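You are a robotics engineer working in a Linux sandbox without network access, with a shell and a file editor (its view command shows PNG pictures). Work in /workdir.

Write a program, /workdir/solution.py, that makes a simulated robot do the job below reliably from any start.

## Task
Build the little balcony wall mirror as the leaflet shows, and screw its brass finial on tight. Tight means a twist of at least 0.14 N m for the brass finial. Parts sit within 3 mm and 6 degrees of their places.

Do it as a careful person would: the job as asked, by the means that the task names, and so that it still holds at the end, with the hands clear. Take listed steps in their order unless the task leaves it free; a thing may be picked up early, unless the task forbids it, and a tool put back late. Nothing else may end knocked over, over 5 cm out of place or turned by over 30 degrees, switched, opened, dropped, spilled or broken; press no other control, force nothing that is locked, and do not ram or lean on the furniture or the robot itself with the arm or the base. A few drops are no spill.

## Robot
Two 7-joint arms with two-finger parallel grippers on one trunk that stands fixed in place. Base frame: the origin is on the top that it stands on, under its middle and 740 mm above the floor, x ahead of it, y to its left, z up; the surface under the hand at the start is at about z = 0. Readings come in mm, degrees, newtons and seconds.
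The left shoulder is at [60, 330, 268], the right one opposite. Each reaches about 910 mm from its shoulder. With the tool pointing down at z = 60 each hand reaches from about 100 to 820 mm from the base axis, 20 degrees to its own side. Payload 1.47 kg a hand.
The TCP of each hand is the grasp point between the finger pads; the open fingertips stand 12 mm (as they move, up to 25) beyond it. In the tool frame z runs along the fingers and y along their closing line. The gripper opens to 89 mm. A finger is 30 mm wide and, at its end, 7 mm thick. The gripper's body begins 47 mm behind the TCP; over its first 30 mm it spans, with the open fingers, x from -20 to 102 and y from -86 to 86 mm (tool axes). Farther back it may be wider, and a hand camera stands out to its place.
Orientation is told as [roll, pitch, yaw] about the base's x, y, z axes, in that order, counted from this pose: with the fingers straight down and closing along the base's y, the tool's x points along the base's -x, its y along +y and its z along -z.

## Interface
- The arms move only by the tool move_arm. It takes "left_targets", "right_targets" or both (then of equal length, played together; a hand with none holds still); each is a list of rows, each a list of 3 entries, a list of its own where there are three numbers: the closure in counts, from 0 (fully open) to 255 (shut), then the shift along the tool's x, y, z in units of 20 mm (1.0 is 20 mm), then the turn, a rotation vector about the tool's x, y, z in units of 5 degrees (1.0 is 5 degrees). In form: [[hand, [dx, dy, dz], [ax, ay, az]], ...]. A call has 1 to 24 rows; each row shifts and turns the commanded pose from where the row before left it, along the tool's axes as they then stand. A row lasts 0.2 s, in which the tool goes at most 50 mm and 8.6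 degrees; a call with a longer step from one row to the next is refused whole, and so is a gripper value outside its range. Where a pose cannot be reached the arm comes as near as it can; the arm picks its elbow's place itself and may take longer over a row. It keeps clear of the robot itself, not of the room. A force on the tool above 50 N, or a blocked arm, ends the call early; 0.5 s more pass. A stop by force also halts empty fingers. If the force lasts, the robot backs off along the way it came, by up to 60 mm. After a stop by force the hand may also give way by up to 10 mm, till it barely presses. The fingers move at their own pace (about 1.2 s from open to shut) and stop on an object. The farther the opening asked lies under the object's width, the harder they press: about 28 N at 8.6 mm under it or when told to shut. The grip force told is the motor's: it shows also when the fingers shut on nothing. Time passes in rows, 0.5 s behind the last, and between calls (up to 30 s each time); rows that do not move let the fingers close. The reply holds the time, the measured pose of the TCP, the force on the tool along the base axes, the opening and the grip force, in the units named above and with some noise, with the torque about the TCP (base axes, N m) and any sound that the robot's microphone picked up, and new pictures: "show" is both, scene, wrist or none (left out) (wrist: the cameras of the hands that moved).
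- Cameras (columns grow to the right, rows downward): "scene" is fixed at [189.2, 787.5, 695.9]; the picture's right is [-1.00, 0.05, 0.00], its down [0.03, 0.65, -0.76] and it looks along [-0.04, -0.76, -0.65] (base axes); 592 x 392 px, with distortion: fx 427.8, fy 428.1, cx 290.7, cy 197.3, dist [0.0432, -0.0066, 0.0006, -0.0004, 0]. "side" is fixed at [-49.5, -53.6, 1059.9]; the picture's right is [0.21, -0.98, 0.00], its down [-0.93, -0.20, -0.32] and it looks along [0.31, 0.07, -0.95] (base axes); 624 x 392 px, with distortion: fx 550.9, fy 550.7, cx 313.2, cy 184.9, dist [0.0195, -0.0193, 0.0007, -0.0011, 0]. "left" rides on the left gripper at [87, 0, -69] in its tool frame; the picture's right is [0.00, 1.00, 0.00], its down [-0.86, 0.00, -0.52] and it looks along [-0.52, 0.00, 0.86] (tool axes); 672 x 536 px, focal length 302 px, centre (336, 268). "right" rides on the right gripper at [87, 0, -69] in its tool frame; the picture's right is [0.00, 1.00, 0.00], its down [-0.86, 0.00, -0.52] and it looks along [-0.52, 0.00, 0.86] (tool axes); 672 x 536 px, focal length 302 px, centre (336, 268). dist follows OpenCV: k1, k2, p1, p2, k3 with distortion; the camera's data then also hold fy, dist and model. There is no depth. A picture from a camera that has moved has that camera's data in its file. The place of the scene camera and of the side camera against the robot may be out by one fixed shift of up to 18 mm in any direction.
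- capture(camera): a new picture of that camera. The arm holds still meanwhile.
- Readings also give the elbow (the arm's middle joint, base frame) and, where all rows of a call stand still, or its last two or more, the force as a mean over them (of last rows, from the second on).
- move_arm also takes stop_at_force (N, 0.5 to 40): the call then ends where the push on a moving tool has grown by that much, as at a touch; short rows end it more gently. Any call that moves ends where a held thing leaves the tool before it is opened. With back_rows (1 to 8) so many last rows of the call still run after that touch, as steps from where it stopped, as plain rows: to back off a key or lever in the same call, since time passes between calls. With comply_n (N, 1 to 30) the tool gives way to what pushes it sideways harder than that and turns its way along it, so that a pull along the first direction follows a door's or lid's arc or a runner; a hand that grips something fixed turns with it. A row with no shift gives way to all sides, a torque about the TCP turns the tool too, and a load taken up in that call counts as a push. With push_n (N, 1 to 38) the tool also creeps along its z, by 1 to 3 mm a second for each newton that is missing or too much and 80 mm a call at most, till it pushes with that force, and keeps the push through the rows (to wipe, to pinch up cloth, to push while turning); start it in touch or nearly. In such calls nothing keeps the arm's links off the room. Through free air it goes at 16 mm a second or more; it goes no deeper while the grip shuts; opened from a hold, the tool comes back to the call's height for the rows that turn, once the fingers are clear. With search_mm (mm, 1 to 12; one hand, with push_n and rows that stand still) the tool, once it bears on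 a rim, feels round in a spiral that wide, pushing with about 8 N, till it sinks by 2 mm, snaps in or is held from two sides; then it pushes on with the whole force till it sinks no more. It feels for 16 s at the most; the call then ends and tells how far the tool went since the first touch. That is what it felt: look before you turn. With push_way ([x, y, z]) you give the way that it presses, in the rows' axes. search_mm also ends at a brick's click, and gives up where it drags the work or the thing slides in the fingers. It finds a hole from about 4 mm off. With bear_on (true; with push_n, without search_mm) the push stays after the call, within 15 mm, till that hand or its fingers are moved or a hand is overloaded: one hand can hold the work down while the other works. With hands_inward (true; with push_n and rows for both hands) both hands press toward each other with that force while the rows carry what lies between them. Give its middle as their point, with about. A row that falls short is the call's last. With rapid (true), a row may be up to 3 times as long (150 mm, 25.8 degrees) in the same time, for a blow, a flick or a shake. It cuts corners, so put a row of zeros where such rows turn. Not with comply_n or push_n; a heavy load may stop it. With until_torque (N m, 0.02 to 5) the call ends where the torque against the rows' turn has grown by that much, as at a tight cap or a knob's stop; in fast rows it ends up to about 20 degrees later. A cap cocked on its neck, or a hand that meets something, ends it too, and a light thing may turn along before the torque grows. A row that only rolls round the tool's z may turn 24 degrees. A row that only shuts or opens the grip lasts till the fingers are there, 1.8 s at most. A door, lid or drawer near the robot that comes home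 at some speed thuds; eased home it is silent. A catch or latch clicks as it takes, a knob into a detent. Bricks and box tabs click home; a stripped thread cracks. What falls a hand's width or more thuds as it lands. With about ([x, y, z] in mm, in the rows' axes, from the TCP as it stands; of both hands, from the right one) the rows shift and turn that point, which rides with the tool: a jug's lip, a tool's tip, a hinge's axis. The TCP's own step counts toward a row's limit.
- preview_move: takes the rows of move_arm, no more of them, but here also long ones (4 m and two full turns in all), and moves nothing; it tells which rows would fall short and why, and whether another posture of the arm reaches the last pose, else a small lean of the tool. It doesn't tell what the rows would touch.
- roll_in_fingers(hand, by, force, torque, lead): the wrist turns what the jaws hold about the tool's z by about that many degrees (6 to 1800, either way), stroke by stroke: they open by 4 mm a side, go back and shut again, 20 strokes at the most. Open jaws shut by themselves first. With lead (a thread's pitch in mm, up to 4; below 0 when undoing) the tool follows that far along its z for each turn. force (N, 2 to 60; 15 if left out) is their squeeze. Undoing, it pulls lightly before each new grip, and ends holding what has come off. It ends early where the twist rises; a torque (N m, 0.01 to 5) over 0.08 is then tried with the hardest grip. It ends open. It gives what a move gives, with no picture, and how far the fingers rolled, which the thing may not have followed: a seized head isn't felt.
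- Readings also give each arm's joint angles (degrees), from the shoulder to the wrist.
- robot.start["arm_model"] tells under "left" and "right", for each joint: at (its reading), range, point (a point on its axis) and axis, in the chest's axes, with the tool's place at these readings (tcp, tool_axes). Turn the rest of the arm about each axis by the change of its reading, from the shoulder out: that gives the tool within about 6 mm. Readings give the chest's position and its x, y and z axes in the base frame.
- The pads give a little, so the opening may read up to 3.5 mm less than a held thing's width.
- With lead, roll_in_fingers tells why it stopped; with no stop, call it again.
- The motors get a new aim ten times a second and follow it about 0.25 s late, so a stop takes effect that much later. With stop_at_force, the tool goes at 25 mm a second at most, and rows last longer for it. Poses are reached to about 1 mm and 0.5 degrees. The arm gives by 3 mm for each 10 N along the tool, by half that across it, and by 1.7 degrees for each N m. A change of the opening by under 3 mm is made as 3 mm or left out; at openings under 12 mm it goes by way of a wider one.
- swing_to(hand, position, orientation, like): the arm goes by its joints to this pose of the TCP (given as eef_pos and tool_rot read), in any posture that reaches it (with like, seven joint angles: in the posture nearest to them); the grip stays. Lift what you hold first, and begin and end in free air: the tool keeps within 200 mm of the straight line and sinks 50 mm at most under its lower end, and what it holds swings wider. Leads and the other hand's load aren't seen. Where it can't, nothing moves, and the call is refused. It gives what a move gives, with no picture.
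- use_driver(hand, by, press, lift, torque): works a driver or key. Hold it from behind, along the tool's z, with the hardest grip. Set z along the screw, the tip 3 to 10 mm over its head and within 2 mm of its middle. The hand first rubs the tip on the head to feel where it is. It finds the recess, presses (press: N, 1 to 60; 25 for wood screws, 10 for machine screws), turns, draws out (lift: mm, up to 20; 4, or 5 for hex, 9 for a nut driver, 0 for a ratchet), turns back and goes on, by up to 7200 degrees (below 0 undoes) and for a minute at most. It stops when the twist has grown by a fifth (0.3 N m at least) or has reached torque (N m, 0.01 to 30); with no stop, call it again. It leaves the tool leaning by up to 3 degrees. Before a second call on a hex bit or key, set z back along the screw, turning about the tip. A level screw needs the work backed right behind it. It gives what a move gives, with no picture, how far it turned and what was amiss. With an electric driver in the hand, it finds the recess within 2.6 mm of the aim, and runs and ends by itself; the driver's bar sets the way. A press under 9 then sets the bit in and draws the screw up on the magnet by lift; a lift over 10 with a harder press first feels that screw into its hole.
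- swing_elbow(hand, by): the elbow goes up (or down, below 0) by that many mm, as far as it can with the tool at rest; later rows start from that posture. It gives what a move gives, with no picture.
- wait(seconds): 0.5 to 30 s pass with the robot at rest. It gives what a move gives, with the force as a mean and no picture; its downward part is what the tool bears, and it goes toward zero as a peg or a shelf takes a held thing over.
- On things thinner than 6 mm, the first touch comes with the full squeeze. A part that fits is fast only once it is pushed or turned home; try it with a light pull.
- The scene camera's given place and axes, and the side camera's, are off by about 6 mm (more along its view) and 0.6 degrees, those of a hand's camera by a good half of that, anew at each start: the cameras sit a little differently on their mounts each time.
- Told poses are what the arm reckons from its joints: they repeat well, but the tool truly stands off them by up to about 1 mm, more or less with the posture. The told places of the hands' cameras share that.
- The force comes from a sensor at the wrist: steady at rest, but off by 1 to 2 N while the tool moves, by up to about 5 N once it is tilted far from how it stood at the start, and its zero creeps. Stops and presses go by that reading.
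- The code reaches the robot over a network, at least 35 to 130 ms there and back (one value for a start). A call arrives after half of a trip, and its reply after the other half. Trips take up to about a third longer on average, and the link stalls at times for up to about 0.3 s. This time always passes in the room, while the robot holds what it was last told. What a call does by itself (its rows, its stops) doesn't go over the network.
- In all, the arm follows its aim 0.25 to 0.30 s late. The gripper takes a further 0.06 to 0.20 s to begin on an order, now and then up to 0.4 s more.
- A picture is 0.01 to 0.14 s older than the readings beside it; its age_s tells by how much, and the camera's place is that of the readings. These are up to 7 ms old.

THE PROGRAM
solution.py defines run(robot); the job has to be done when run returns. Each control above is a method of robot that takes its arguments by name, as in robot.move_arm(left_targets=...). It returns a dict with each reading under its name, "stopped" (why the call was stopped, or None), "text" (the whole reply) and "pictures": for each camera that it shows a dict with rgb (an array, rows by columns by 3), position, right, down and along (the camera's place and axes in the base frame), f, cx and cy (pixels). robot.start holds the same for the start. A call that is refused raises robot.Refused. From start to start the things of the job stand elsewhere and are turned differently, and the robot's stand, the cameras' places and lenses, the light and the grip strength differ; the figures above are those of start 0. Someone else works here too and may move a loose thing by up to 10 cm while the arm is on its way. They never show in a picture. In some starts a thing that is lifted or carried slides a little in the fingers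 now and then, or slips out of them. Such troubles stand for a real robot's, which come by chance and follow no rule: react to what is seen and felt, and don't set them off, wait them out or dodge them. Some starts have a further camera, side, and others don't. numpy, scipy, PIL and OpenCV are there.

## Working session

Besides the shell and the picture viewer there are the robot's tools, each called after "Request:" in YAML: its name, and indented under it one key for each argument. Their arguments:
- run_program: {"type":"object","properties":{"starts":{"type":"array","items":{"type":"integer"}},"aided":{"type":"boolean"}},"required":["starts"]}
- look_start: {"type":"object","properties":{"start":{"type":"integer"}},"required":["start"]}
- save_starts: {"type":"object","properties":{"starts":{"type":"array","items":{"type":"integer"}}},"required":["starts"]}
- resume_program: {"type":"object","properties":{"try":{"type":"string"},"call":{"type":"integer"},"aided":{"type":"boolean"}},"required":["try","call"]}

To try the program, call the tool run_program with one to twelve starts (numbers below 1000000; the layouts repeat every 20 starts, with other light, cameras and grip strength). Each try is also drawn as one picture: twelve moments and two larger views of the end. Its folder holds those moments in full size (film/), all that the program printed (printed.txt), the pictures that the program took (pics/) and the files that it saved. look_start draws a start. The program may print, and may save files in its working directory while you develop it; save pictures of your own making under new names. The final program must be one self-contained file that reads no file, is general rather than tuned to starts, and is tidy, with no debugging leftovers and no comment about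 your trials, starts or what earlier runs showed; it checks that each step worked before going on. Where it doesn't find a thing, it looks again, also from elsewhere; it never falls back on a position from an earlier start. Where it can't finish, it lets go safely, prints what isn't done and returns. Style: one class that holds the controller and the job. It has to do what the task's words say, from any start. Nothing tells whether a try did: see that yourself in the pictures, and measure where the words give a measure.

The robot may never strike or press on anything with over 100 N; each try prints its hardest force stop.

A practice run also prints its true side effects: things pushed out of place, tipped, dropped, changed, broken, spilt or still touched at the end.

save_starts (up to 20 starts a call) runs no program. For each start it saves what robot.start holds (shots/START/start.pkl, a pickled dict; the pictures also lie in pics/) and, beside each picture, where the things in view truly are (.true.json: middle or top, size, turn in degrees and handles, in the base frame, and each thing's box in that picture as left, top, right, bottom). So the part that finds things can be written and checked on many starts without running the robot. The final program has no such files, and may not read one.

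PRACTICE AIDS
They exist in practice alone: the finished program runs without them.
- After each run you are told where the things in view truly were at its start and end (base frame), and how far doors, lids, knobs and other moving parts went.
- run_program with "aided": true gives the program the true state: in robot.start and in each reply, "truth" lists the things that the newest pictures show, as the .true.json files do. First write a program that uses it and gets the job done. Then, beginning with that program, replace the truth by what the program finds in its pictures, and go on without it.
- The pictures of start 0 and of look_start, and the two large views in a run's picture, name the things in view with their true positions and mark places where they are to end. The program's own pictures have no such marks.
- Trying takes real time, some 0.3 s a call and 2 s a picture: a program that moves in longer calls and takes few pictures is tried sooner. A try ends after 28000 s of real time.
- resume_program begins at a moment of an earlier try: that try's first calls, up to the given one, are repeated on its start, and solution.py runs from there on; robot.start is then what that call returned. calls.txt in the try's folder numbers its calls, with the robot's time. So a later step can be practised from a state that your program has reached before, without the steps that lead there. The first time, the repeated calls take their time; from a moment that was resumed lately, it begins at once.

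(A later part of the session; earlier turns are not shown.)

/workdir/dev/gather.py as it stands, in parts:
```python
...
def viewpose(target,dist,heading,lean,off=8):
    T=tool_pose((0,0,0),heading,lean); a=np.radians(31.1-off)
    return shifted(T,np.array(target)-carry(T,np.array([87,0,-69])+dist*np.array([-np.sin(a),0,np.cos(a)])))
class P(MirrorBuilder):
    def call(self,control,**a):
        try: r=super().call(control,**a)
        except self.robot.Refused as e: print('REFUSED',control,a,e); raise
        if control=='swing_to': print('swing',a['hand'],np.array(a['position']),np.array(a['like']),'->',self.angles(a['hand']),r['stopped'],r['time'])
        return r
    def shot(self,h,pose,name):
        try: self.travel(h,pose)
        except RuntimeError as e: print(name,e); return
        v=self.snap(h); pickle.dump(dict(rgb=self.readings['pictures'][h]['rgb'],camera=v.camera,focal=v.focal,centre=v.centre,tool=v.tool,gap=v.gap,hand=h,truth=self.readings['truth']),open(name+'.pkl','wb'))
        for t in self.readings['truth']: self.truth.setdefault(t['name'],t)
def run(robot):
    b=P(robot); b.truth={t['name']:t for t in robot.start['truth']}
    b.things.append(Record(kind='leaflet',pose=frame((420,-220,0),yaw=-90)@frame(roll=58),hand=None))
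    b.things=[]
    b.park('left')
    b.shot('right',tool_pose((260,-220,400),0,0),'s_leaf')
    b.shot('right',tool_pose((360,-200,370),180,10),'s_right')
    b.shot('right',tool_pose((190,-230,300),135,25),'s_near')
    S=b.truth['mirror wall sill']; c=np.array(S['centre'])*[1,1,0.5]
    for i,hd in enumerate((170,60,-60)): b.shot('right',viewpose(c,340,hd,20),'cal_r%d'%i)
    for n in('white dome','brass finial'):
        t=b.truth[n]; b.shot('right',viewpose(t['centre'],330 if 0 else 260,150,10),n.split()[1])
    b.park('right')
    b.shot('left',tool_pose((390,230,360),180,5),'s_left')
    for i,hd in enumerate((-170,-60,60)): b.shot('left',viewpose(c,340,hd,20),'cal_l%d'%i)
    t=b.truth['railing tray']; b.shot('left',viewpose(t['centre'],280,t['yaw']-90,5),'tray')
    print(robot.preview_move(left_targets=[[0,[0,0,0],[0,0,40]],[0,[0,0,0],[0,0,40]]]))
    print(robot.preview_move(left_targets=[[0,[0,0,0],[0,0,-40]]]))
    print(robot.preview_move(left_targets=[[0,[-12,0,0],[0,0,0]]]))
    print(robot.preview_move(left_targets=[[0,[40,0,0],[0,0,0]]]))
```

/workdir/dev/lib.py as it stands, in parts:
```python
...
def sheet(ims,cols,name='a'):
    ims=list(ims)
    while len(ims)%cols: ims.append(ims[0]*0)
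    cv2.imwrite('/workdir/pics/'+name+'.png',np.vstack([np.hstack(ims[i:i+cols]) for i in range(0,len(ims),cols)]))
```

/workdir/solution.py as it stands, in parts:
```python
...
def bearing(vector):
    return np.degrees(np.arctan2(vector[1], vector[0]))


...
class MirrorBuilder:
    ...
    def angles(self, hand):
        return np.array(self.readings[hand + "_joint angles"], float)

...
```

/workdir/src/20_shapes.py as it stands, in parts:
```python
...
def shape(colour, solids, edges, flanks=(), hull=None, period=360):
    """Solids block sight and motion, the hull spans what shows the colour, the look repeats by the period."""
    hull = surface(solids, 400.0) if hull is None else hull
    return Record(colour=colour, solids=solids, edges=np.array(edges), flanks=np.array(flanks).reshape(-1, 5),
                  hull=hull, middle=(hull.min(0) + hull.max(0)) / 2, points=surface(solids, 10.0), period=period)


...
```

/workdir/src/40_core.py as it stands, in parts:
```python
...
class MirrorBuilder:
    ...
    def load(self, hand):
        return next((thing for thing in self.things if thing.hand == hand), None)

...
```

Request:
run_program:
  starts: [1,2]
  aided: true

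```text
start 1: the program ran to its end; ended at 48 s after 32 calls; force stops 0; side effects: none; picture: runs/007_start1/film.png
truly, at the start (base frame, mm): mirror wall sill middle [255.0, 125.0, 88.0], turned 40.0 degrees; short railing middle [311.0, 471.0, 24.0], turned -90.0 degrees; short railing middle [312.0, 375.0, 24.0], turned -90.0 degrees; long railing middle [371.0, 423.0, 24.0], turned -90.0 degrees; turned pillar middle [258.0, 463.0, 66.0], turned -90.0 degrees; turned pillar middle [258.0, 383.0, 66.0], turned -90.0 degrees; red canopy middle [349.0, -150.0, 16.0], turned -90.0 degrees; white dome middle [242.0, -87.0, 19.0], turned 47.0 degrees; brass finial middle [122.0, -172.0, 10.0], turned 62.0 degrees; balcony mirror leaflet middle [536.0, -101.0, 133.0], turned -87.0 degrees; railing tray middle [316.0, 423.0, 8.0], turned -90.0 degrees; canopy tray middle [310.0, -150.0, 7.0], turned -90.0 degrees
truly, at the end (base frame, mm): mirror wall sill middle [255.0, 125.0, 88.0], turned 40.0 degrees; short railing middle [311.0, 471.0, 24.0], turned -90.0 degrees; short railing middle [312.0, 375.0, 24.0], turned -90.0 degrees; long railing middle [371.0, 423.0, 24.0], turned -90.0 degrees; turned pillar middle [258.0, 463.0, 66.0], turned -90.0 degrees; turned pillar middle [258.0, 383.0, 66.0], turned -90.0 degrees; red canopy middle [349.0, -150.0, 16.0], turned -90.0 degrees; white dome middle [242.0, -87.0, 19.0], turned 47.0 degrees; brass finial middle [122.0, -172.0, 10.0], turned 62.0 degrees; railing tray middle [316.0, 423.0, 8.0], turned -90.0 degrees
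 'tilt': 0, 'foot_top_z': [7.0, 125.0]}, {'name': 'turned pillar', 'centre': [258.0, 383.0, 66.0], 'size': [17.0, 17.0, 118.0], 'yaw': -90.0, 'tilt': 0, 'foot_top_z': [7.0, 125.0]}, {'name': 'red canopy', 'centre': [349.0, -150.0, 16.0], 'size': [160.0, 86.0, 22.0], 'yaw': -90.0, 'tilt': 0, 'foot_top_z': [5.0, 27.0]}, {'name': 'white dome', 'centre': [242.0, -87.0, 19.0], 'size': [51.0, 51.0, 28.0], 'yaw': 47.0, 'tilt': 0, 'foot_top_z': [5.0, 33.0]}, {'name': 'brass finial', 'centre': [122.0, -172.0, 10.0], 'size': [21.0, 21.0, 32.0], 'yaw': 62.0, 'tilt': 90, 'foot_top_z': [0.0, 21.0]}, {'name': 'railing tray', 'centre': [316.0, 423.0, 8.0], 'size': [210.0, 180.0, 16.0], 'yaw': -90.0, 'tilt': 0, 'foot_top_z': [0.0, 16.0]}], 'pictures': {}}
{'stopped': None, 'text': 'left hand would fall short: row 1 (row 1: the arm is stretched; short by 355.0 mm and 0.0 degrees; no clear posture reaches the last pose from here)', 'left hand would fall short': 'row 1 (row 1: the arm is stretched; short by 355.0 mm and 0.0 degrees; no clear posture reaches the last pose from here)', 'truth': [{'name': 'mirror wall sill', 'centre': [255.0, 125.0, 88.0], 'size': [170.0, 94.0, 176.0], 'yaw': 40.0, 'tilt': 0, 'foot_top_z': [0.0, 176.0]}, {'name': 'short railing', 'centre': [311.0, 471.0, 24.0], 'size': [72.0, 6.0, 38.0], 'yaw': -90.0, 'tilt': 0, 'foot_top_z': [5.0, 43.0]}, {'name': 'short railing', 'centre': [312.0, 375.0, 24.0], 'size': [72.0, 6.0, 38.0], 'yaw': -90.0, 'tilt': 0, 'foot_top_z': [5.0, 43.0]}, {'name': 'long railing', 'centre': [371.0, 423.0, 24.0], 'size': [156.0, 6.0, 38.0], 'yaw': -90.0, 'tilt': 0, 'foot_top_z': [5.0, 43.0]}, {'name': 'turned pillar', 'centre': [258.0, 463.0, 66.0], 'size': [17.0, 17.0, 118.0], 'yaw': -90.0, 'tilt': 0, 'foot_top_z': [7.0, 125.0]}, {'name': 'turned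 pillar', 'centre': [258.0, 383.0, 66.0], 'size': [17.0, 17.0, 118.0], 'yaw': -90.0, 'tilt': 0, 'foot_top_z': [7.0, 125.0]}, {'name': 'red canopy', 'centre': [349.0, -150.0, 16.0], 'size': [160.0, 86.0, 22.0], 'yaw': -90.0, 'tilt': 0, 'foot_top_z': [5.0, 27.0]}, {'name': 'white dome', 'centre': [242.0, -87.0, 19.0], 'size': [51.0, 51.0, 28.0], 'yaw': 47.0, 'tilt': 0, 'foot_top_z': [5.0, 33.0]}, {'name': 'brass finial', 'centre': [122.0, -172.0, 10.0], 'size': [21.0, 21.0, 32.0], 'yaw': 62.0, 'tilt': 90, 'foot_top_z': [0.0, 21.0]}, {'name': 'railing tray', 'centre': [316.0, 423.0, 8.0], 'size': [210.0, 180.0, 16.0], 'yaw': -90.0, 'tilt': 0, 'foot_top_z': [0.0, 16.0]}], 'pictures': {}}

start 2: the program ran to its end; ended at 42 s after 29 calls; force stops 0; side effects: none; picture: runs/007_start2/film.png
truly, at the start (base frame, mm): mirror wall sill middle [255.0, 89.0, 88.0], turned 79.0 degrees; short railing middle [250.0, 412.0, 24.0], turned -101.0 degrees; short railing middle [232.0, 318.0, 24.0], turned -101.0 degrees; long railing middle [300.0, 353.0, 24.0], turned -101.0 degrees; turned pillar middle [197.0, 414.0, 66.0], turned -101.0 degrees; turned pillar middle [182.0, 335.0, 66.0], turned -101.0 degrees; red canopy middle [304.0, -222.0, 16.0], turned -91.0 degrees; white dome middle [39.0, -208.0, 14.0], turned 51.0 degrees; brass finial middle [122.0, -160.0, 10.0], turned -119.0 degrees; balcony mirror leaflet middle [493.0, -254.0, 133.0], turned -94.0 degrees
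truly, at the end (base frame, mm): mirror wall sill middle [255.0, 89.0, 88.0], turned 79.0 degrees; short railing middle [250.0, 412.0, 24.0], turned -101.0 degrees; short railing middle [232.0, 318.0, 24.0], turned -101.0 degrees; long railing middle [300.0, 353.0, 24.0], turned -101.0 degrees; turned pillar middle [197.0, 414.0, 66.0], turned -101.0 degrees; turned pillar middle [182.0, 335.0, 66.0], turned -101.0 degrees; red canopy middle [304.0, -222.0, 16.0], turned -91.0 degrees; white dome middle [39.0, -208.0, 14.0], turned 51.0 degrees; brass finial middle [122.0, -160.0, 10.0], turned -119.0 degrees; railing tray middle [246.0, 364.0, 8.0], turned -101.0 degrees
 'foot_top_z': [7.0, 125.0]}, {'name': 'turned pillar', 'centre': [182.0, 335.0, 66.0], 'size': [17.0, 17.0, 118.0], 'yaw': -101.0, 'tilt': 0, 'foot_top_z': [7.0, 125.0]}, {'name': 'red canopy', 'centre': [304.0, -222.0, 16.0], 'size': [160.0, 86.0, 22.0], 'yaw': -91.0, 'tilt': 0, 'foot_top_z': [5.0, 27.0]}, {'name': 'white dome', 'centre': [39.0, -208.0, 14.0], 'size': [51.0, 51.0, 28.0], 'yaw': 51.0, 'tilt': 0, 'foot_top_z': [0.0, 28.0]}, {'name': 'brass finial', 'centre': [122.0, -160.0, 10.0], 'size': [21.0, 21.0, 32.0], 'yaw': -119.0, 'tilt': 90, 'foot_top_z': [0.0, 21.0]}, {'name': 'railing tray', 'centre': [246.0, 364.0, 8.0], 'size': [210.0, 180.0, 16.0], 'yaw': -101.0, 'tilt': 0, 'foot_top_z': [0.0, 16.0]}], 'pictures': {}}
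{'stopped': None, 'text': 'left hand would fall short: row 1 (row 1: the arm is stretched; short by 274.0 mm and 0.0 degrees; no clear posture reaches the last pose from here)', 'left hand would fall short': 'row 1 (row 1: the arm is stretched; short by 274.0 mm and 0.0 degrees; no clear posture reaches the last pose from here)', 'truth': [{'name': 'mirror wall sill', 'centre': [255.0, 89.0, 88.0], 'size': [170.0, 94.0, 176.0], 'yaw': 79.0, 'tilt': 0, 'foot_top_z': [0.0, 176.0]}, {'name': 'short railing', 'centre': [250.0, 412.0, 24.0], 'size': [72.0, 6.0, 38.0], 'yaw': -101.0, 'tilt': 0, 'foot_top_z': [5.0, 43.0]}, {'name': 'short railing', 'centre': [232.0, 318.0, 24.0], 'size': [72.0, 6.0, 38.0], 'yaw': -101.0, 'tilt': 0, 'foot_top_z': [5.0, 43.0]}, {'name': 'long railing', 'centre': [300.0, 353.0, 24.0], 'size': [156.0, 6.0, 38.0], 'yaw': -101.0, 'tilt': 0, 'foot_top_z': [5.0, 43.0]}, {'name': 'turned pillar', 'centre': [197.0, 414.0, 66.0], 'size': [17.0, 17.0, 118.0], 'yaw': -101.0, 'tilt': 0, 'foot_top_z': [7.0, 125.0]}, {'name': 'turned pillar', 'centre': [182.0, 335.0, 66.0], 'size': [17.0, 17.0, 118.0], 'yaw': -101.0, 'tilt': 0, 'foot_top_z': [7.0, 125.0]}, {'name': 'red canopy', 'centre': [304.0, -222.0, 16.0], 'size': [160.0, 86.0, 22.0], 'yaw': -91.0, 'tilt': 0, 'foot_top_z': [5.0, 27.0]}, {'name': 'white dome', 'centre': [39.0, -208.0, 14.0], 'size': [51.0, 51.0, 28.0], 'yaw': 51.0, 'tilt': 0, 'foot_top_z': [0.0, 28.0]}, {'name': 'brass finial', 'centre': [122.0, -160.0, 10.0], 'size': [21.0, 21.0, 32.0], 'yaw': -119.0, 'tilt': 90, 'foot_top_z': [0.0, 21.0]}, {'name': 'railing tray', 'centre': [246.0, 364.0, 8.0], 'size': [210.0, 180.0, 16.0], 'yaw': -101.0, 'tilt': 0, 'foot_top_z': [0.0, 16.0]}], 'pictures': {}}
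```

```bash
cd /workdir; cut -c1-330 runs/007_start1/printed.txt; cut -c1-330 runs/007_start2/printed.txt | grep -v ^swing; cat > dev/mv.py <<'EOF'
import pickle,cv2,numpy as np,sys,glob
out=sys.argv[1]; cols=int(sys.argv[2]); S=float(sys.argv[3]); ims=[]
for n in sys.argv[4:]:
    a=cv2.resize(np.ascontiguousarray(pickle.load(open(n,'rb'))['rgb'][::-1,::-1,::-1]),None,fx=S,fy=S,interpolation=cv2.INTER_AREA); cv2.putText(a,n[5:-4],(5,a.shape[0]-6),0,0.5,(0,0,255),1); ims.append(a)
while len(ims)%cols: ims.append(ims[0]*0)
cv2.imwrite('/workdir/pics/'+out+'.png',np.vstack([np.hstack(ims[i:i+cols]) for i in range(0,len(ims),cols)]))
EOF
python3 dev/mv.py a 4 0.7 runs/007_start2/*.pkl
```

```text
swing left [300. 480. 440.] [-32.  -32.5  -0.  111.1   0.  101.4 -32. ] -> [-30.4 -32.6  -1.1 111.3  -0.4 101.3 -31.5] None 4.5
swing right [ 260. -220.  400.] [  28.8  -45.3    0.   125.4   -0.   100.  -151.2] -> [  30.   -45.5   -0.7  125.6   -0.4   99.9 -150.7] None 6.7
swing right [ 360. -200.  370.] [ 23.7 -36.4   2.  128.3  -3.2  79.1  25.7] -> [ 22.3 -36.3   2.9 128.2  -2.5  79.2  25. ] None 11.2
swing right [ 190. -230.  350.] [ 55.9 -59.8   9.  142.  -16.8 103.6 101.9] -> [ 52.2 -60.5  10.8 142.3 -15.4 102.8  99.3] None 13.8
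swing right [215.8 131.9 338. ] [ 80.7   0.5   0.1 100.3 -20.3  80.   94.5] -> [ 75.8   0.6   5.  100.3 -20.3  80.   94.8] None 18.3
cal_r1 the right hand finds no free way
swing right [274.9  90.6 288.9] [ 58.7  -8.2  -3.4 119.4  20.   61.4 -73.2] -> [ 59.4  -8.2  -4.  119.4  20.   61.5 -73. ] None 23.7
swing right [229.2 -79.6 189.2] [ 57.2 -31.2   5.  152.5  -8.6  59.2  96. ] -> [ 54.6 -31.4   7.6 152.5  -7.2  59.2  94.8] None 28.0
swing right [ 300. -480.  440.] [-32.  -32.5   0.  111.1  -0.  101.4 -32. ] -> [-30.2 -32.4  -1.2 111.   -0.5 101.4 -31.3] None 35.9
swing left [390. 230. 360.] [ 17.1 -29.5   0.6 124.   -1.2  80.8  17.7] -> [ 16.3 -29.6   1.3 124.1  -1.1  80.8  17.7] None 37.9
swing left [215.8 118.1 288.9] [ 57.3 -50.5   9.4 149.5 -12.3  75.2  76.3] -> [ 55.4 -50.6  10.9 149.5 -11.1  75.   75.1] None 40.0
cal_l1 the left hand finds no free way
swing left [274.9 159.4 288.9] [ 33.3 -41.5  -8.7 143.6  14.5  79.  -96.1] -> [ 33.7 -41.5  -9.  143.6  14.3  79.  -95.9] None 44.5
swing left [322.3 423.  197.8] [-19.7 -42.4  -1.  158.7   1.3  59.  -21.1] -> [-18.7 -42.7  -2.1 158.9   0.5  58.9 -20.8] None 47.0
{'stopped': None, 'text': 'left hand would fall short: row 2 (row 2: joint 2, 7 at its end (1 is at the shoulder); short by 2.0 mm and 176.0 degrees; another posture of the arm reaches the last pose)', 'left hand would fall short': 'row 2 (row 2: joint 2, 7 at its end (1 is at the shoulder); short by 2.0 mm and 176.0 degrees; an
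{'stopped': None, 'text': 'every row is in reach', 'every row is in reach': '', 'truth': [{'name': 'mirror wall sill', 'centre': [255.0, 125.0, 88.0], 'size': [170.0, 94.0, 176.0], 'yaw': 40.0, 'tilt': 0, 'foot_top_z': [0.0, 176.0]}, {'name': 'short railing', 'centre': [311.0, 471.0, 24.0], 'size': [72.0, 6.0, 38.0], 'yaw': -90.
{'stopped': None, 'text': "left hand would fall short: row 1 (row 1: the arm would meet the robot's body; short by 60.0 mm and 0.0 degrees; no clear posture reaches the last pose from here)", 'left hand would fall short': "row 1 (row 1: the arm would meet the robot's body; short by 60.0 mm and 0.0 degrees; no clear posture reach
{'stopped': None, 'text': 'left hand would fall short: row 1 (row 1: the arm is stretched; short by 355.0 mm and 0.0 degrees; no clear posture reaches the last pose from here)', 'left hand would fall short': 'row 1 (row 1: the arm is stretched; short by 355.0 mm and 0.0 degrees; no clear posture reaches the last pose from here)'
cal_r1 the right hand finds no free way
dome the right hand finds no free way
cal_l1 the left hand finds no free way
{'stopped': None, 'text': 'left hand would fall short: row 2 (row 2: joint 2, 7 at its end (1 is at the shoulder); short by 1.0 mm and 174.0 degrees; another posture of the arm reaches the last pose)', 'left hand would fall short': 'row 2 (row 2: joint 2, 7 at its end (1 is at the shoulder); short by 1.0 mm and 174.0 degrees; an
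{'stopped': None, 'text': 'every row is in reach', 'every row is in reach': '', 'truth': [{'name': 'mirror wall sill', 'centre': [255.0, 89.0, 88.0], 'size': [170.0, 94.0, 176.0], 'yaw': 79.0, 'tilt': 0, 'foot_top_z': [0.0, 176.0]}, {'name': 'short railing', 'centre': [250.0, 412.0, 24.0], 'size': [72.0, 6.0, 38.0], 'yaw': -101.
{'stopped': None, 'text': "left hand would fall short: row 1 (row 1: the arm would meet the robot's body; short by 174.0 mm and 0.0 degrees; no clear posture reaches the last pose from here)", 'left hand would fall short': "row 1 (row 1: the arm would meet the robot's body; short by 174.0 mm and 0.0 degrees; no clear posture rea
{'stopped': None, 'text': 'left hand would fall short: row 1 (row 1: the arm is stretched; short by 274.0 mm and 0.0 degrees; no clear posture reaches the last pose from here)', 'left hand would fall short': 'row 1 (row 1: the arm is stretched; short by 274.0 mm and 0.0 degrees; no clear posture reaches the last pose from here)'
```

View /workdir/pics/a.png

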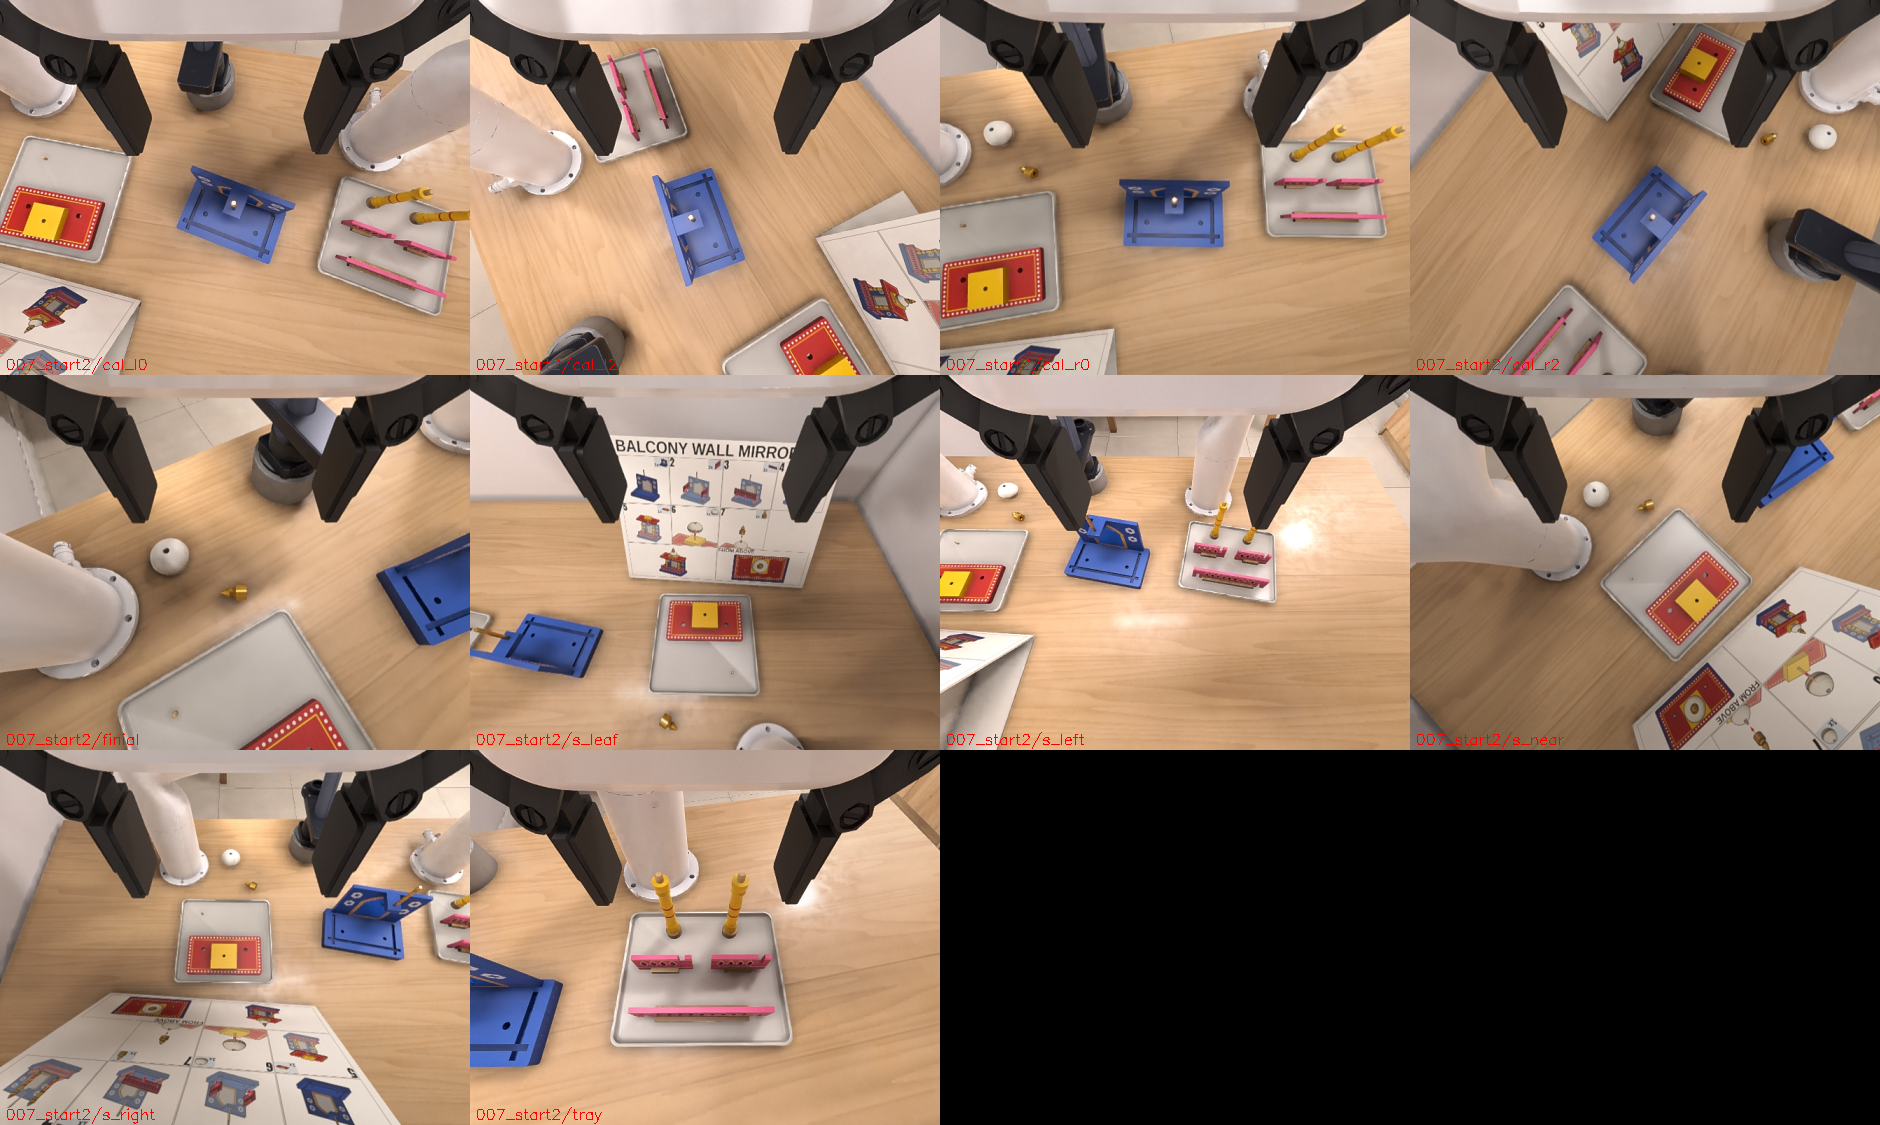

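```bash
cd /workdir && python3 - <<'EOF'
s=open('dev/gather.py').read()
s=s[:s.index('    print(robot.preview_move')]
s=s.replace("if control=='swing_to': print(","if control=='swing_to' and (r['stopped'] or np.abs(self.angles(a['hand'])-a['like']).max()>12): print(")
s=s.replace("(170,60,-60)","(170,-100,-10)").replace("(-170,-60,60)","(-170,100,10)")
s=s.replace("""    for n in('white dome','brass finial'):
        t=b.truth[n]; b.shot('right',viewpose(t['centre'],330 if 0 else 260,150,10),n.split()[1])
""","""    t=b.truth['brass finial']; b.shot('right',viewpose(t['centre'],250,bearing(np.array(t['centre'])-[60,-330,0])+90,10),'finial')
""")
open('dev/gather.py','w').write(s)
EOF
cat src/*.py dev/gather.py > solution.py
```

```text
(no output)
```

Request:
run_program:
  starts: [3,4,7,8,12,13,15,16,17,18]
  aided: true

```text
start 3: the program ran to its end; ended at 52 s after 29 calls; force stops 0; side effects: none; picture: runs/008_start3/film.png
truly, at the start (base frame, mm): mirror wall sill middle [288.0, -112.0, 88.0], turned -9.0 degrees; short railing middle [297.0, 276.0, 24.0], turned -100.0 degrees; short railing middle [281.0, 181.0, 24.0], turned -100.0 degrees; long railing middle [348.0, 218.0, 24.0], turned -100.0 degrees; turned pillar middle [244.0, 277.0, 66.0], turned -100.0 degrees; turned pillar middle [230.0, 198.0, 66.0], turned -100.0 degrees; red canopy middle [349.0, -350.0, 16.0], turned -90.0 degrees; white dome middle [175.0, -386.0, 14.0], turned -127.0 degrees; brass finial middle [256.0, -361.0, 15.0], turned 31.0 degrees; railing tray middle [294.0, 227.0, 8.0], turned -100.0 degrees; canopy tray middle [310.0, -350.0, 7.0], turned -90.0 degrees
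truly, at the end (base frame, mm): mirror wall sill middle [288.0, -112.0, 88.0], turned -9.0 degrees; short railing middle [297.0, 276.0, 24.0], turned -100.0 degrees; short railing middle [281.0, 181.0, 24.0], turned -100.0 degrees; long railing middle [348.0, 218.0, 24.0], turned -100.0 degrees; turned pillar middle [244.0, 277.0, 66.0], turned -100.0 degrees; turned pillar middle [230.0, 198.0, 66.0], turned -100.0 degrees; red canopy middle [349.0, -350.0, 16.0], turned -90.0 degrees; white dome middle [175.0, -386.0, 14.0], turned -127.0 degrees; brass finial middle [256.0, -361.0, 15.0], turned 31.0 degrees; railing tray middle [294.0, 227.0, 8.0], turned -100.0 degrees

start 4: the program ran to its end; ended at 42 s after 25 calls; force stops 0; side effects: none; picture: runs/008_start4/film.png
truly, at the start (base frame, mm): mirror wall sill middle [235.0, 5.0, 88.0], turned -115.0 degrees; short railing middle [310.0, 324.0, 24.0], turned -91.0 degrees; short railing middle [308.0, 228.0, 24.0], turned -91.0 degrees; long railing middle [369.0, 275.0, 24.0], turned -91.0 degrees; turned pillar middle [256.0, 317.0, 66.0], turned -91.0 degrees; turned pillar middle [255.0, 237.0, 66.0], turned -91.0 degrees; red canopy middle [298.0, -227.0, 16.0], turned 7.0 degrees; white dome middle [140.0, -251.0, 14.0], turned -164.0 degrees; brass finial middle [248.0, -305.0, 21.0], turned -90.0 degrees; railing tray middle [314.0, 276.0, 8.0], turned -91.0 degrees; balcony mirror leaflet middle [590.0, -204.0, 133.0], turned -98.0 degrees; canopy tray middle [310.0, -250.0, 7.0], turned -90.0 degrees
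truly, at the end (base frame, mm): mirror wall sill middle [235.0, 5.0, 88.0], turned -115.0 degrees; short railing middle [310.0, 324.0, 24.0], turned -91.0 degrees; short railing middle [308.0, 228.0, 24.0], turned -91.0 degrees; long railing middle [369.0, 275.0, 24.0], turned -91.0 degrees; turned pillar middle [256.0, 317.0, 66.0], turned -91.0 degrees; turned pillar middle [255.0, 237.0, 66.0], turned -91.0 degrees; red canopy middle [298.0, -227.0, 16.0], turned 7.0 degrees; white dome middle [140.0, -251.0, 14.0], turned -164.0 degrees; brass finial middle [248.0, -305.0, 21.0], turned -90.0 degrees; railing tray middle [314.0, 276.0, 8.0], turned -91.0 degrees
cal_r0 the right hand finds no free way
cal_l0 the left hand finds no free way

start 7: the program ran to its end; ended at 39 s after 27 calls; force stops 0; side effects: none; picture: runs/008_start7/film.png
truly, at the start (base frame, mm): mirror wall sill middle [333.0, 62.0, 88.0], turned 73.0 degrees; short railing middle [304.0, 351.0, 24.0], turned -103.0 degrees; short railing middle [282.0, 257.0, 24.0], turned -103.0 degrees; long railing middle [352.0, 290.0, 24.0], turned -103.0 degrees; turned pillar middle [251.0, 355.0, 66.0], turned -103.0 degrees; turned pillar middle [232.0, 277.0, 66.0], turned -103.0 degrees; red canopy middle [353.0, -187.0, 16.0], turned -90.0 degrees; white dome middle [39.0, -141.0, 14.0], turned -75.0 degrees; brass finial middle [59.0, -231.0, 10.0], turned -71.0 degrees; balcony mirror leaflet middle [549.0, -224.0, 133.0], turned -93.0 degrees; canopy tray middle [314.0, -187.0, 7.0], turned -90.0 degrees; railing tray middle [298.0, 303.0, 8.0], turned -103.0 degrees
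truly, at the end (base frame, mm): mirror wall sill middle [333.0, 62.0, 88.0], turned 73.0 degrees; short railing middle [304.0, 351.0, 24.0], turned -103.0 degrees; short railing middle [282.0, 257.0, 24.0], turned -103.0 degrees; long railing middle [352.0, 290.0, 24.0], turned -103.0 degrees; turned pillar middle [251.0, 355.0, 66.0], turned -103.0 degrees; turned pillar middle [232.0, 277.0, 66.0], turned -103.0 degrees; red canopy middle [353.0, -187.0, 16.0], turned -90.0 degrees; white dome middle [39.0, -141.0, 14.0], turned -75.0 degrees; brass finial middle [59.0, -231.0, 10.0], turned -71.0 degrees; railing tray middle [298.0, 303.0, 8.0], turned -103.0 degrees
finial the right hand finds no free way

start 8: the program ran to its end; ended at 37 s after 23 calls; force stops 0; side effects: none; picture: runs/008_start8/film.png
truly, at the start (base frame, mm): mirror wall sill middle [209.0, 34.0, 88.0], turned -103.0 degrees; short railing middle [216.0, 325.0, 24.0], turned -90.0 degrees; short railing middle [216.0, 229.0, 24.0], turned -90.0 degrees; long railing middle [276.0, 277.0, 24.0], turned -90.0 degrees; turned pillar middle [163.0, 317.0, 66.0], turned -90.0 degrees; turned pillar middle [163.0, 237.0, 66.0], turned -90.0 degrees; red canopy middle [299.0, -250.0, 16.0], turned -90.0 degrees; white dome middle [204.0, -205.0, 19.0], turned -90.0 degrees; brass finial middle [67.0, -214.0, 10.0], turned -168.0 degrees; balcony mirror leaflet middle [534.0, -229.0, 133.0], turned -80.0 degrees; canopy tray middle [260.0, -250.0, 7.0], turned -90.0 degrees; railing tray middle [221.0, 277.0, 8.0], turned -90.0 degrees
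truly, at the end (base frame, mm): mirror wall sill middle [209.0, 34.0, 88.0], turned -103.0 degrees; short railing middle [216.0, 325.0, 24.0], turned -90.0 degrees; short railing middle [216.0, 229.0, 24.0], turned -90.0 degrees; long railing middle [276.0, 277.0, 24.0], turned -90.0 degrees; turned pillar middle [163.0, 317.0, 66.0], turned -90.0 degrees; turned pillar middle [163.0, 237.0, 66.0], turned -90.0 degrees; red canopy middle [299.0, -250.0, 16.0], turned -90.0 degrees; white dome middle [204.0, -205.0, 19.0], turned -90.0 degrees; brass finial middle [67.0, -214.0, 10.0], turned -168.0 degrees; railing tray middle [221.0, 277.0, 8.0], turned -90.0 degrees
cal_r0 the right hand finds no free way
finial the right hand finds no free way
cal_l0 the left hand finds no free way

start 12: the program ran to its end; ended at 48 s after 29 calls; force stops 0; side effects: none; picture: runs/008_start12/film.png
truly, at the start (base frame, mm): mirror wall sill middle [249.0, 175.0, 88.0], turned 37.0 degrees; short railing middle [261.0, 455.0, 24.0], turned -98.0 degrees; short railing middle [247.0, 361.0, 24.0], turned -98.0 degrees; long railing middle [313.0, 399.0, 24.0], turned -98.0 degrees; turned pillar middle [207.0, 455.0, 66.0], turned -98.0 degrees; turned pillar middle [195.0, 376.0, 66.0], turned -98.0 degrees; red canopy middle [283.0, -98.0, 16.0], turned 87.0 degrees; white dome middle [42.0, -166.0, 14.0], turned 2.0 degrees; brass finial middle [203.0, -95.0, 15.0], turned -132.0 degrees; balcony mirror leaflet middle [517.0, -166.0, 133.0], turned -100.0 degrees; canopy tray middle [266.0, -117.0, 7.0], turned -92.0 degrees
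truly, at the end (base frame, mm): mirror wall sill middle [249.0, 175.0, 88.0], turned 37.0 degrees; short railing middle [261.0, 455.0, 24.0], turned -98.0 degrees; short railing middle [247.0, 361.0, 24.0], turned -98.0 degrees; long railing middle [313.0, 399.0, 24.0], turned -98.0 degrees; turned pillar middle [207.0, 455.0, 66.0], turned -98.0 degrees; turned pillar middle [195.0, 376.0, 66.0], turned -98.0 degrees; red canopy middle [283.0, -98.0, 16.0], turned 87.0 degrees; white dome middle [42.0, -166.0, 14.0], turned 2.0 degrees; brass finial middle [203.0, -95.0, 15.0], turned -132.0 degrees; railing tray middle [259.0, 407.0, 8.0], turned -98.0 degrees

start 13: the program ran to its end; ended at 48 s after 29 calls; force stops 0; side effects: none; picture: runs/008_start13/film.png
truly, at the start (base frame, mm): mirror wall sill middle [313.0, 100.0, 88.0], turned 93.0 degrees; short railing middle [259.0, 397.0, 24.0], turned -69.0 degrees; short railing middle [293.0, 308.0, 24.0], turned -69.0 degrees; long railing middle [332.0, 374.0, 24.0], turned -69.0 degrees; turned pillar middle [212.0, 371.0, 66.0], turned -69.0 degrees; turned pillar middle [240.0, 296.0, 66.0], turned -69.0 degrees; red canopy middle [329.0, -201.0, 16.0], turned -88.0 degrees; white dome middle [233.0, -158.0, 19.0], turned -88.0 degrees; brass finial middle [130.0, -155.0, 10.0], turned -165.0 degrees; balcony mirror leaflet middle [540.0, -247.0, 133.0], turned -90.0 degrees; canopy tray middle [290.0, -202.0, 7.0], turned -88.0 degrees; railing tray middle [280.0, 354.0, 8.0], turned -69.0 degrees
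truly, at the end (base frame, mm): mirror wall sill middle [313.0, 100.0, 88.0], turned 93.0 degrees; short railing middle [259.0, 397.0, 24.0], turned -69.0 degrees; short railing middle [293.0, 308.0, 24.0], turned -69.0 degrees; long railing middle [332.0, 374.0, 24.0], turned -69.0 degrees; turned pillar middle [212.0, 371.0, 66.0], turned -69.0 degrees; turned pillar middle [240.0, 296.0, 66.0], turned -69.0 degrees; red canopy middle [329.0, -201.0, 16.0], turned -88.0 degrees; white dome middle [233.0, -158.0, 19.0], turned -88.0 degrees; brass finial middle [130.0, -155.0, 10.0], turned -165.0 degrees; railing tray middle [280.0, 354.0, 8.0], turned -69.0 degrees

start 15: the program ran to its end; ended at 40 s after 27 calls; force stops 0; side effects: none; picture: runs/008_start15/film.png
truly, at the start (base frame, mm): mirror wall sill middle [351.0, 3.0, 88.0], turned 81.0 degrees; short railing middle [262.0, 346.0, 24.0], turned -80.0 degrees; short railing middle [279.0, 251.0, 24.0], turned -80.0 degrees; long railing middle [330.0, 309.0, 24.0], turned -80.0 degrees; turned pillar middle [212.0, 329.0, 66.0], turned -80.0 degrees; turned pillar middle [226.0, 250.0, 66.0], turned -80.0 degrees; red canopy middle [345.0, -282.0, 16.0], turned -89.0 degrees; white dome middle [240.0, -220.0, 19.0], turned 110.0 degrees; brass finial middle [136.0, -210.0, 10.0], turned 33.0 degrees; balcony mirror leaflet middle [539.0, -270.0, 133.0], turned -86.0 degrees; canopy tray middle [306.0, -283.0, 7.0], turned -89.0 degrees; railing tray middle [276.0, 300.0, 8.0], turned -80.0 degrees
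truly, at the end (base frame, mm): mirror wall sill middle [351.0, 3.0, 88.0], turned 81.0 degrees; short railing middle [262.0, 346.0, 24.0], turned -80.0 degrees; short railing middle [279.0, 251.0, 24.0], turned -80.0 degrees; long railing middle [330.0, 309.0, 24.0], turned -80.0 degrees; turned pillar middle [212.0, 329.0, 66.0], turned -80.0 degrees; turned pillar middle [226.0, 250.0, 66.0], turned -80.0 degrees; red canopy middle [345.0, -282.0, 16.0], turned -89.0 degrees; white dome middle [240.0, -220.0, 19.0], turned 110.0 degrees; brass finial middle [136.0, -210.0, 10.0], turned 33.0 degrees; railing tray middle [276.0, 300.0, 8.0], turned -80.0 degrees
finial the right hand finds no free way

start 16: the program ran to its end; ended at 51 s after 29 calls; force stops 0; side effects: none; picture: runs/008_start16/film.png
truly, at the start (base frame, mm): mirror wall sill middle [242.0, -163.0, 88.0], turned -52.0 degrees; short railing middle [286.0, 144.0, 24.0], turned -97.0 degrees; short railing middle [275.0, 48.0, 24.0], turned -97.0 degrees; long railing middle [340.0, 89.0, 24.0], turned -97.0 degrees; turned pillar middle [232.0, 142.0, 66.0], turned -97.0 degrees; turned pillar middle [223.0, 63.0, 66.0], turned -97.0 degrees; red canopy middle [344.0, -412.0, 16.0], turned -89.0 degrees; white dome middle [89.0, -458.0, 14.0], turned 5.0 degrees; brass finial middle [225.0, -402.0, 15.0], turned -74.0 degrees; balcony mirror leaflet middle [576.0, -456.0, 133.0], turned -99.0 degrees; canopy tray middle [305.0, -413.0, 7.0], turned -89.0 degrees; railing tray middle [285.0, 95.0, 8.0], turned -97.0 degrees
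truly, at the end (base frame, mm): mirror wall sill middle [242.0, -163.0, 88.0], turned -52.0 degrees; short railing middle [286.0, 144.0, 24.0], turned -97.0 degrees; short railing middle [275.0, 48.0, 24.0], turned -97.0 degrees; long railing middle [340.0, 89.0, 24.0], turned -97.0 degrees; turned pillar middle [232.0, 142.0, 66.0], turned -97.0 degrees; turned pillar middle [223.0, 63.0, 66.0], turned -97.0 degrees; red canopy middle [344.0, -412.0, 16.0], turned -89.0 degrees; white dome middle [89.0, -458.0, 14.0], turned 5.0 degrees; brass finial middle [225.0, -402.0, 15.0], turned -74.0 degrees; railing tray middle [285.0, 95.0, 8.0], turned -97.0 degrees; canopy tray middle [305.0, -413.0, 7.0], turned -89.0 degrees; balcony mirror leaflet middle [576.0, -456.0, 133.0], turned -99.0 degrees

start 17: the program ran to its end; ended at 54 s after 32 calls; force stops 0; side effects: none; picture: runs/008_start17/film.png
truly, at the start (base frame, mm): mirror wall sill middle [264.0, -62.0, 88.0], turned 73.0 degrees; short railing middle [305.0, 238.0, 24.0], turned -114.0 degrees; short railing middle [267.0, 150.0, 24.0], turned -114.0 degrees; long railing middle [341.0, 170.0, 24.0], turned -114.0 degrees; turned pillar middle [253.0, 252.0, 66.0], turned -114.0 degrees; turned pillar middle [221.0, 179.0, 66.0], turned -114.0 degrees; red canopy middle [329.0, -329.0, 16.0], turned -80.0 degrees; white dome middle [216.0, -291.0, 19.0], turned 154.0 degrees; brass finial middle [213.0, -360.0, 15.0], turned 154.0 degrees; balcony mirror leaflet middle [558.0, -313.0, 133.0], turned -91.0 degrees; canopy tray middle [291.0, -336.0, 7.0], turned -80.0 degrees; railing tray middle [290.0, 192.0, 8.0], turned -114.0 degrees
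truly, at the end (base frame, mm): mirror wall sill middle [264.0, -62.0, 88.0], turned 73.0 degrees; short railing middle [305.0, 238.0, 24.0], turned -114.0 degrees; short railing middle [267.0, 150.0, 24.0], turned -114.0 degrees; long railing middle [341.0, 170.0, 24.0], turned -114.0 degrees; turned pillar middle [253.0, 252.0, 66.0], turned -114.0 degrees; turned pillar middle [221.0, 179.0, 66.0], turned -114.0 degrees; red canopy middle [329.0, -329.0, 16.0], turned -80.0 degrees; white dome middle [216.0, -291.0, 19.0], turned 154.0 degrees; brass finial middle [213.0, -360.0, 15.0], turned 154.0 degrees; railing tray middle [290.0, 192.0, 8.0], turned -114.0 degrees

start 18: the program ran to its end; ended at 40 s after 27 calls; force stops 0; side effects: none; picture: runs/008_start18/film.png
truly, at the start (base frame, mm): mirror wall sill middle [321.0, -28.0, 88.0], turned 107.0 degrees; short railing middle [317.0, 323.0, 24.0], turned -115.0 degrees; short railing middle [276.0, 236.0, 24.0], turned -115.0 degrees; long railing middle [351.0, 254.0, 24.0], turned -115.0 degrees; turned pillar middle [266.0, 338.0, 66.0], turned -115.0 degrees; turned pillar middle [231.0, 266.0, 66.0], turned -115.0 degrees; red canopy middle [344.0, -322.0, 16.0], turned -87.0 degrees; white dome middle [247.0, -342.0, 19.0], turned -99.0 degrees; brass finial middle [143.0, -246.0, 10.0], turned -43.0 degrees; balcony mirror leaflet middle [593.0, -268.0, 133.0], turned -91.0 degrees; canopy tray middle [305.0, -324.0, 7.0], turned -87.0 degrees; railing tray middle [301.0, 277.0, 8.0], turned -115.0 degrees
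truly, at the end (base frame, mm): mirror wall sill middle [321.0, -28.0, 88.0], turned 107.0 degrees; short railing middle [317.0, 323.0, 24.0], turned -115.0 degrees; short railing middle [276.0, 236.0, 24.0], turned -115.0 degrees; long railing middle [351.0, 254.0, 24.0], turned -115.0 degrees; turned pillar middle [266.0, 338.0, 66.0], turned -115.0 degrees; turned pillar middle [231.0, 266.0, 66.0], turned -115.0 degrees; red canopy middle [344.0, -322.0, 16.0], turned -87.0 degrees; white dome middle [247.0, -342.0, 19.0], turned -99.0 degrees; brass finial middle [143.0, -246.0, 10.0], turned -43.0 degrees; railing tray middle [301.0, 277.0, 8.0], turned -115.0 degrees
finial the right hand finds no free way
```

```bash
cd /workdir; python3 dev/mv.py a 5 0.58 runs/008_start*/s_right.pkl runs/008_start*/s_left.pkl runs/008_start{3,4,7,16,12}/s_leaf.pkl
```

```text
(no output)
```

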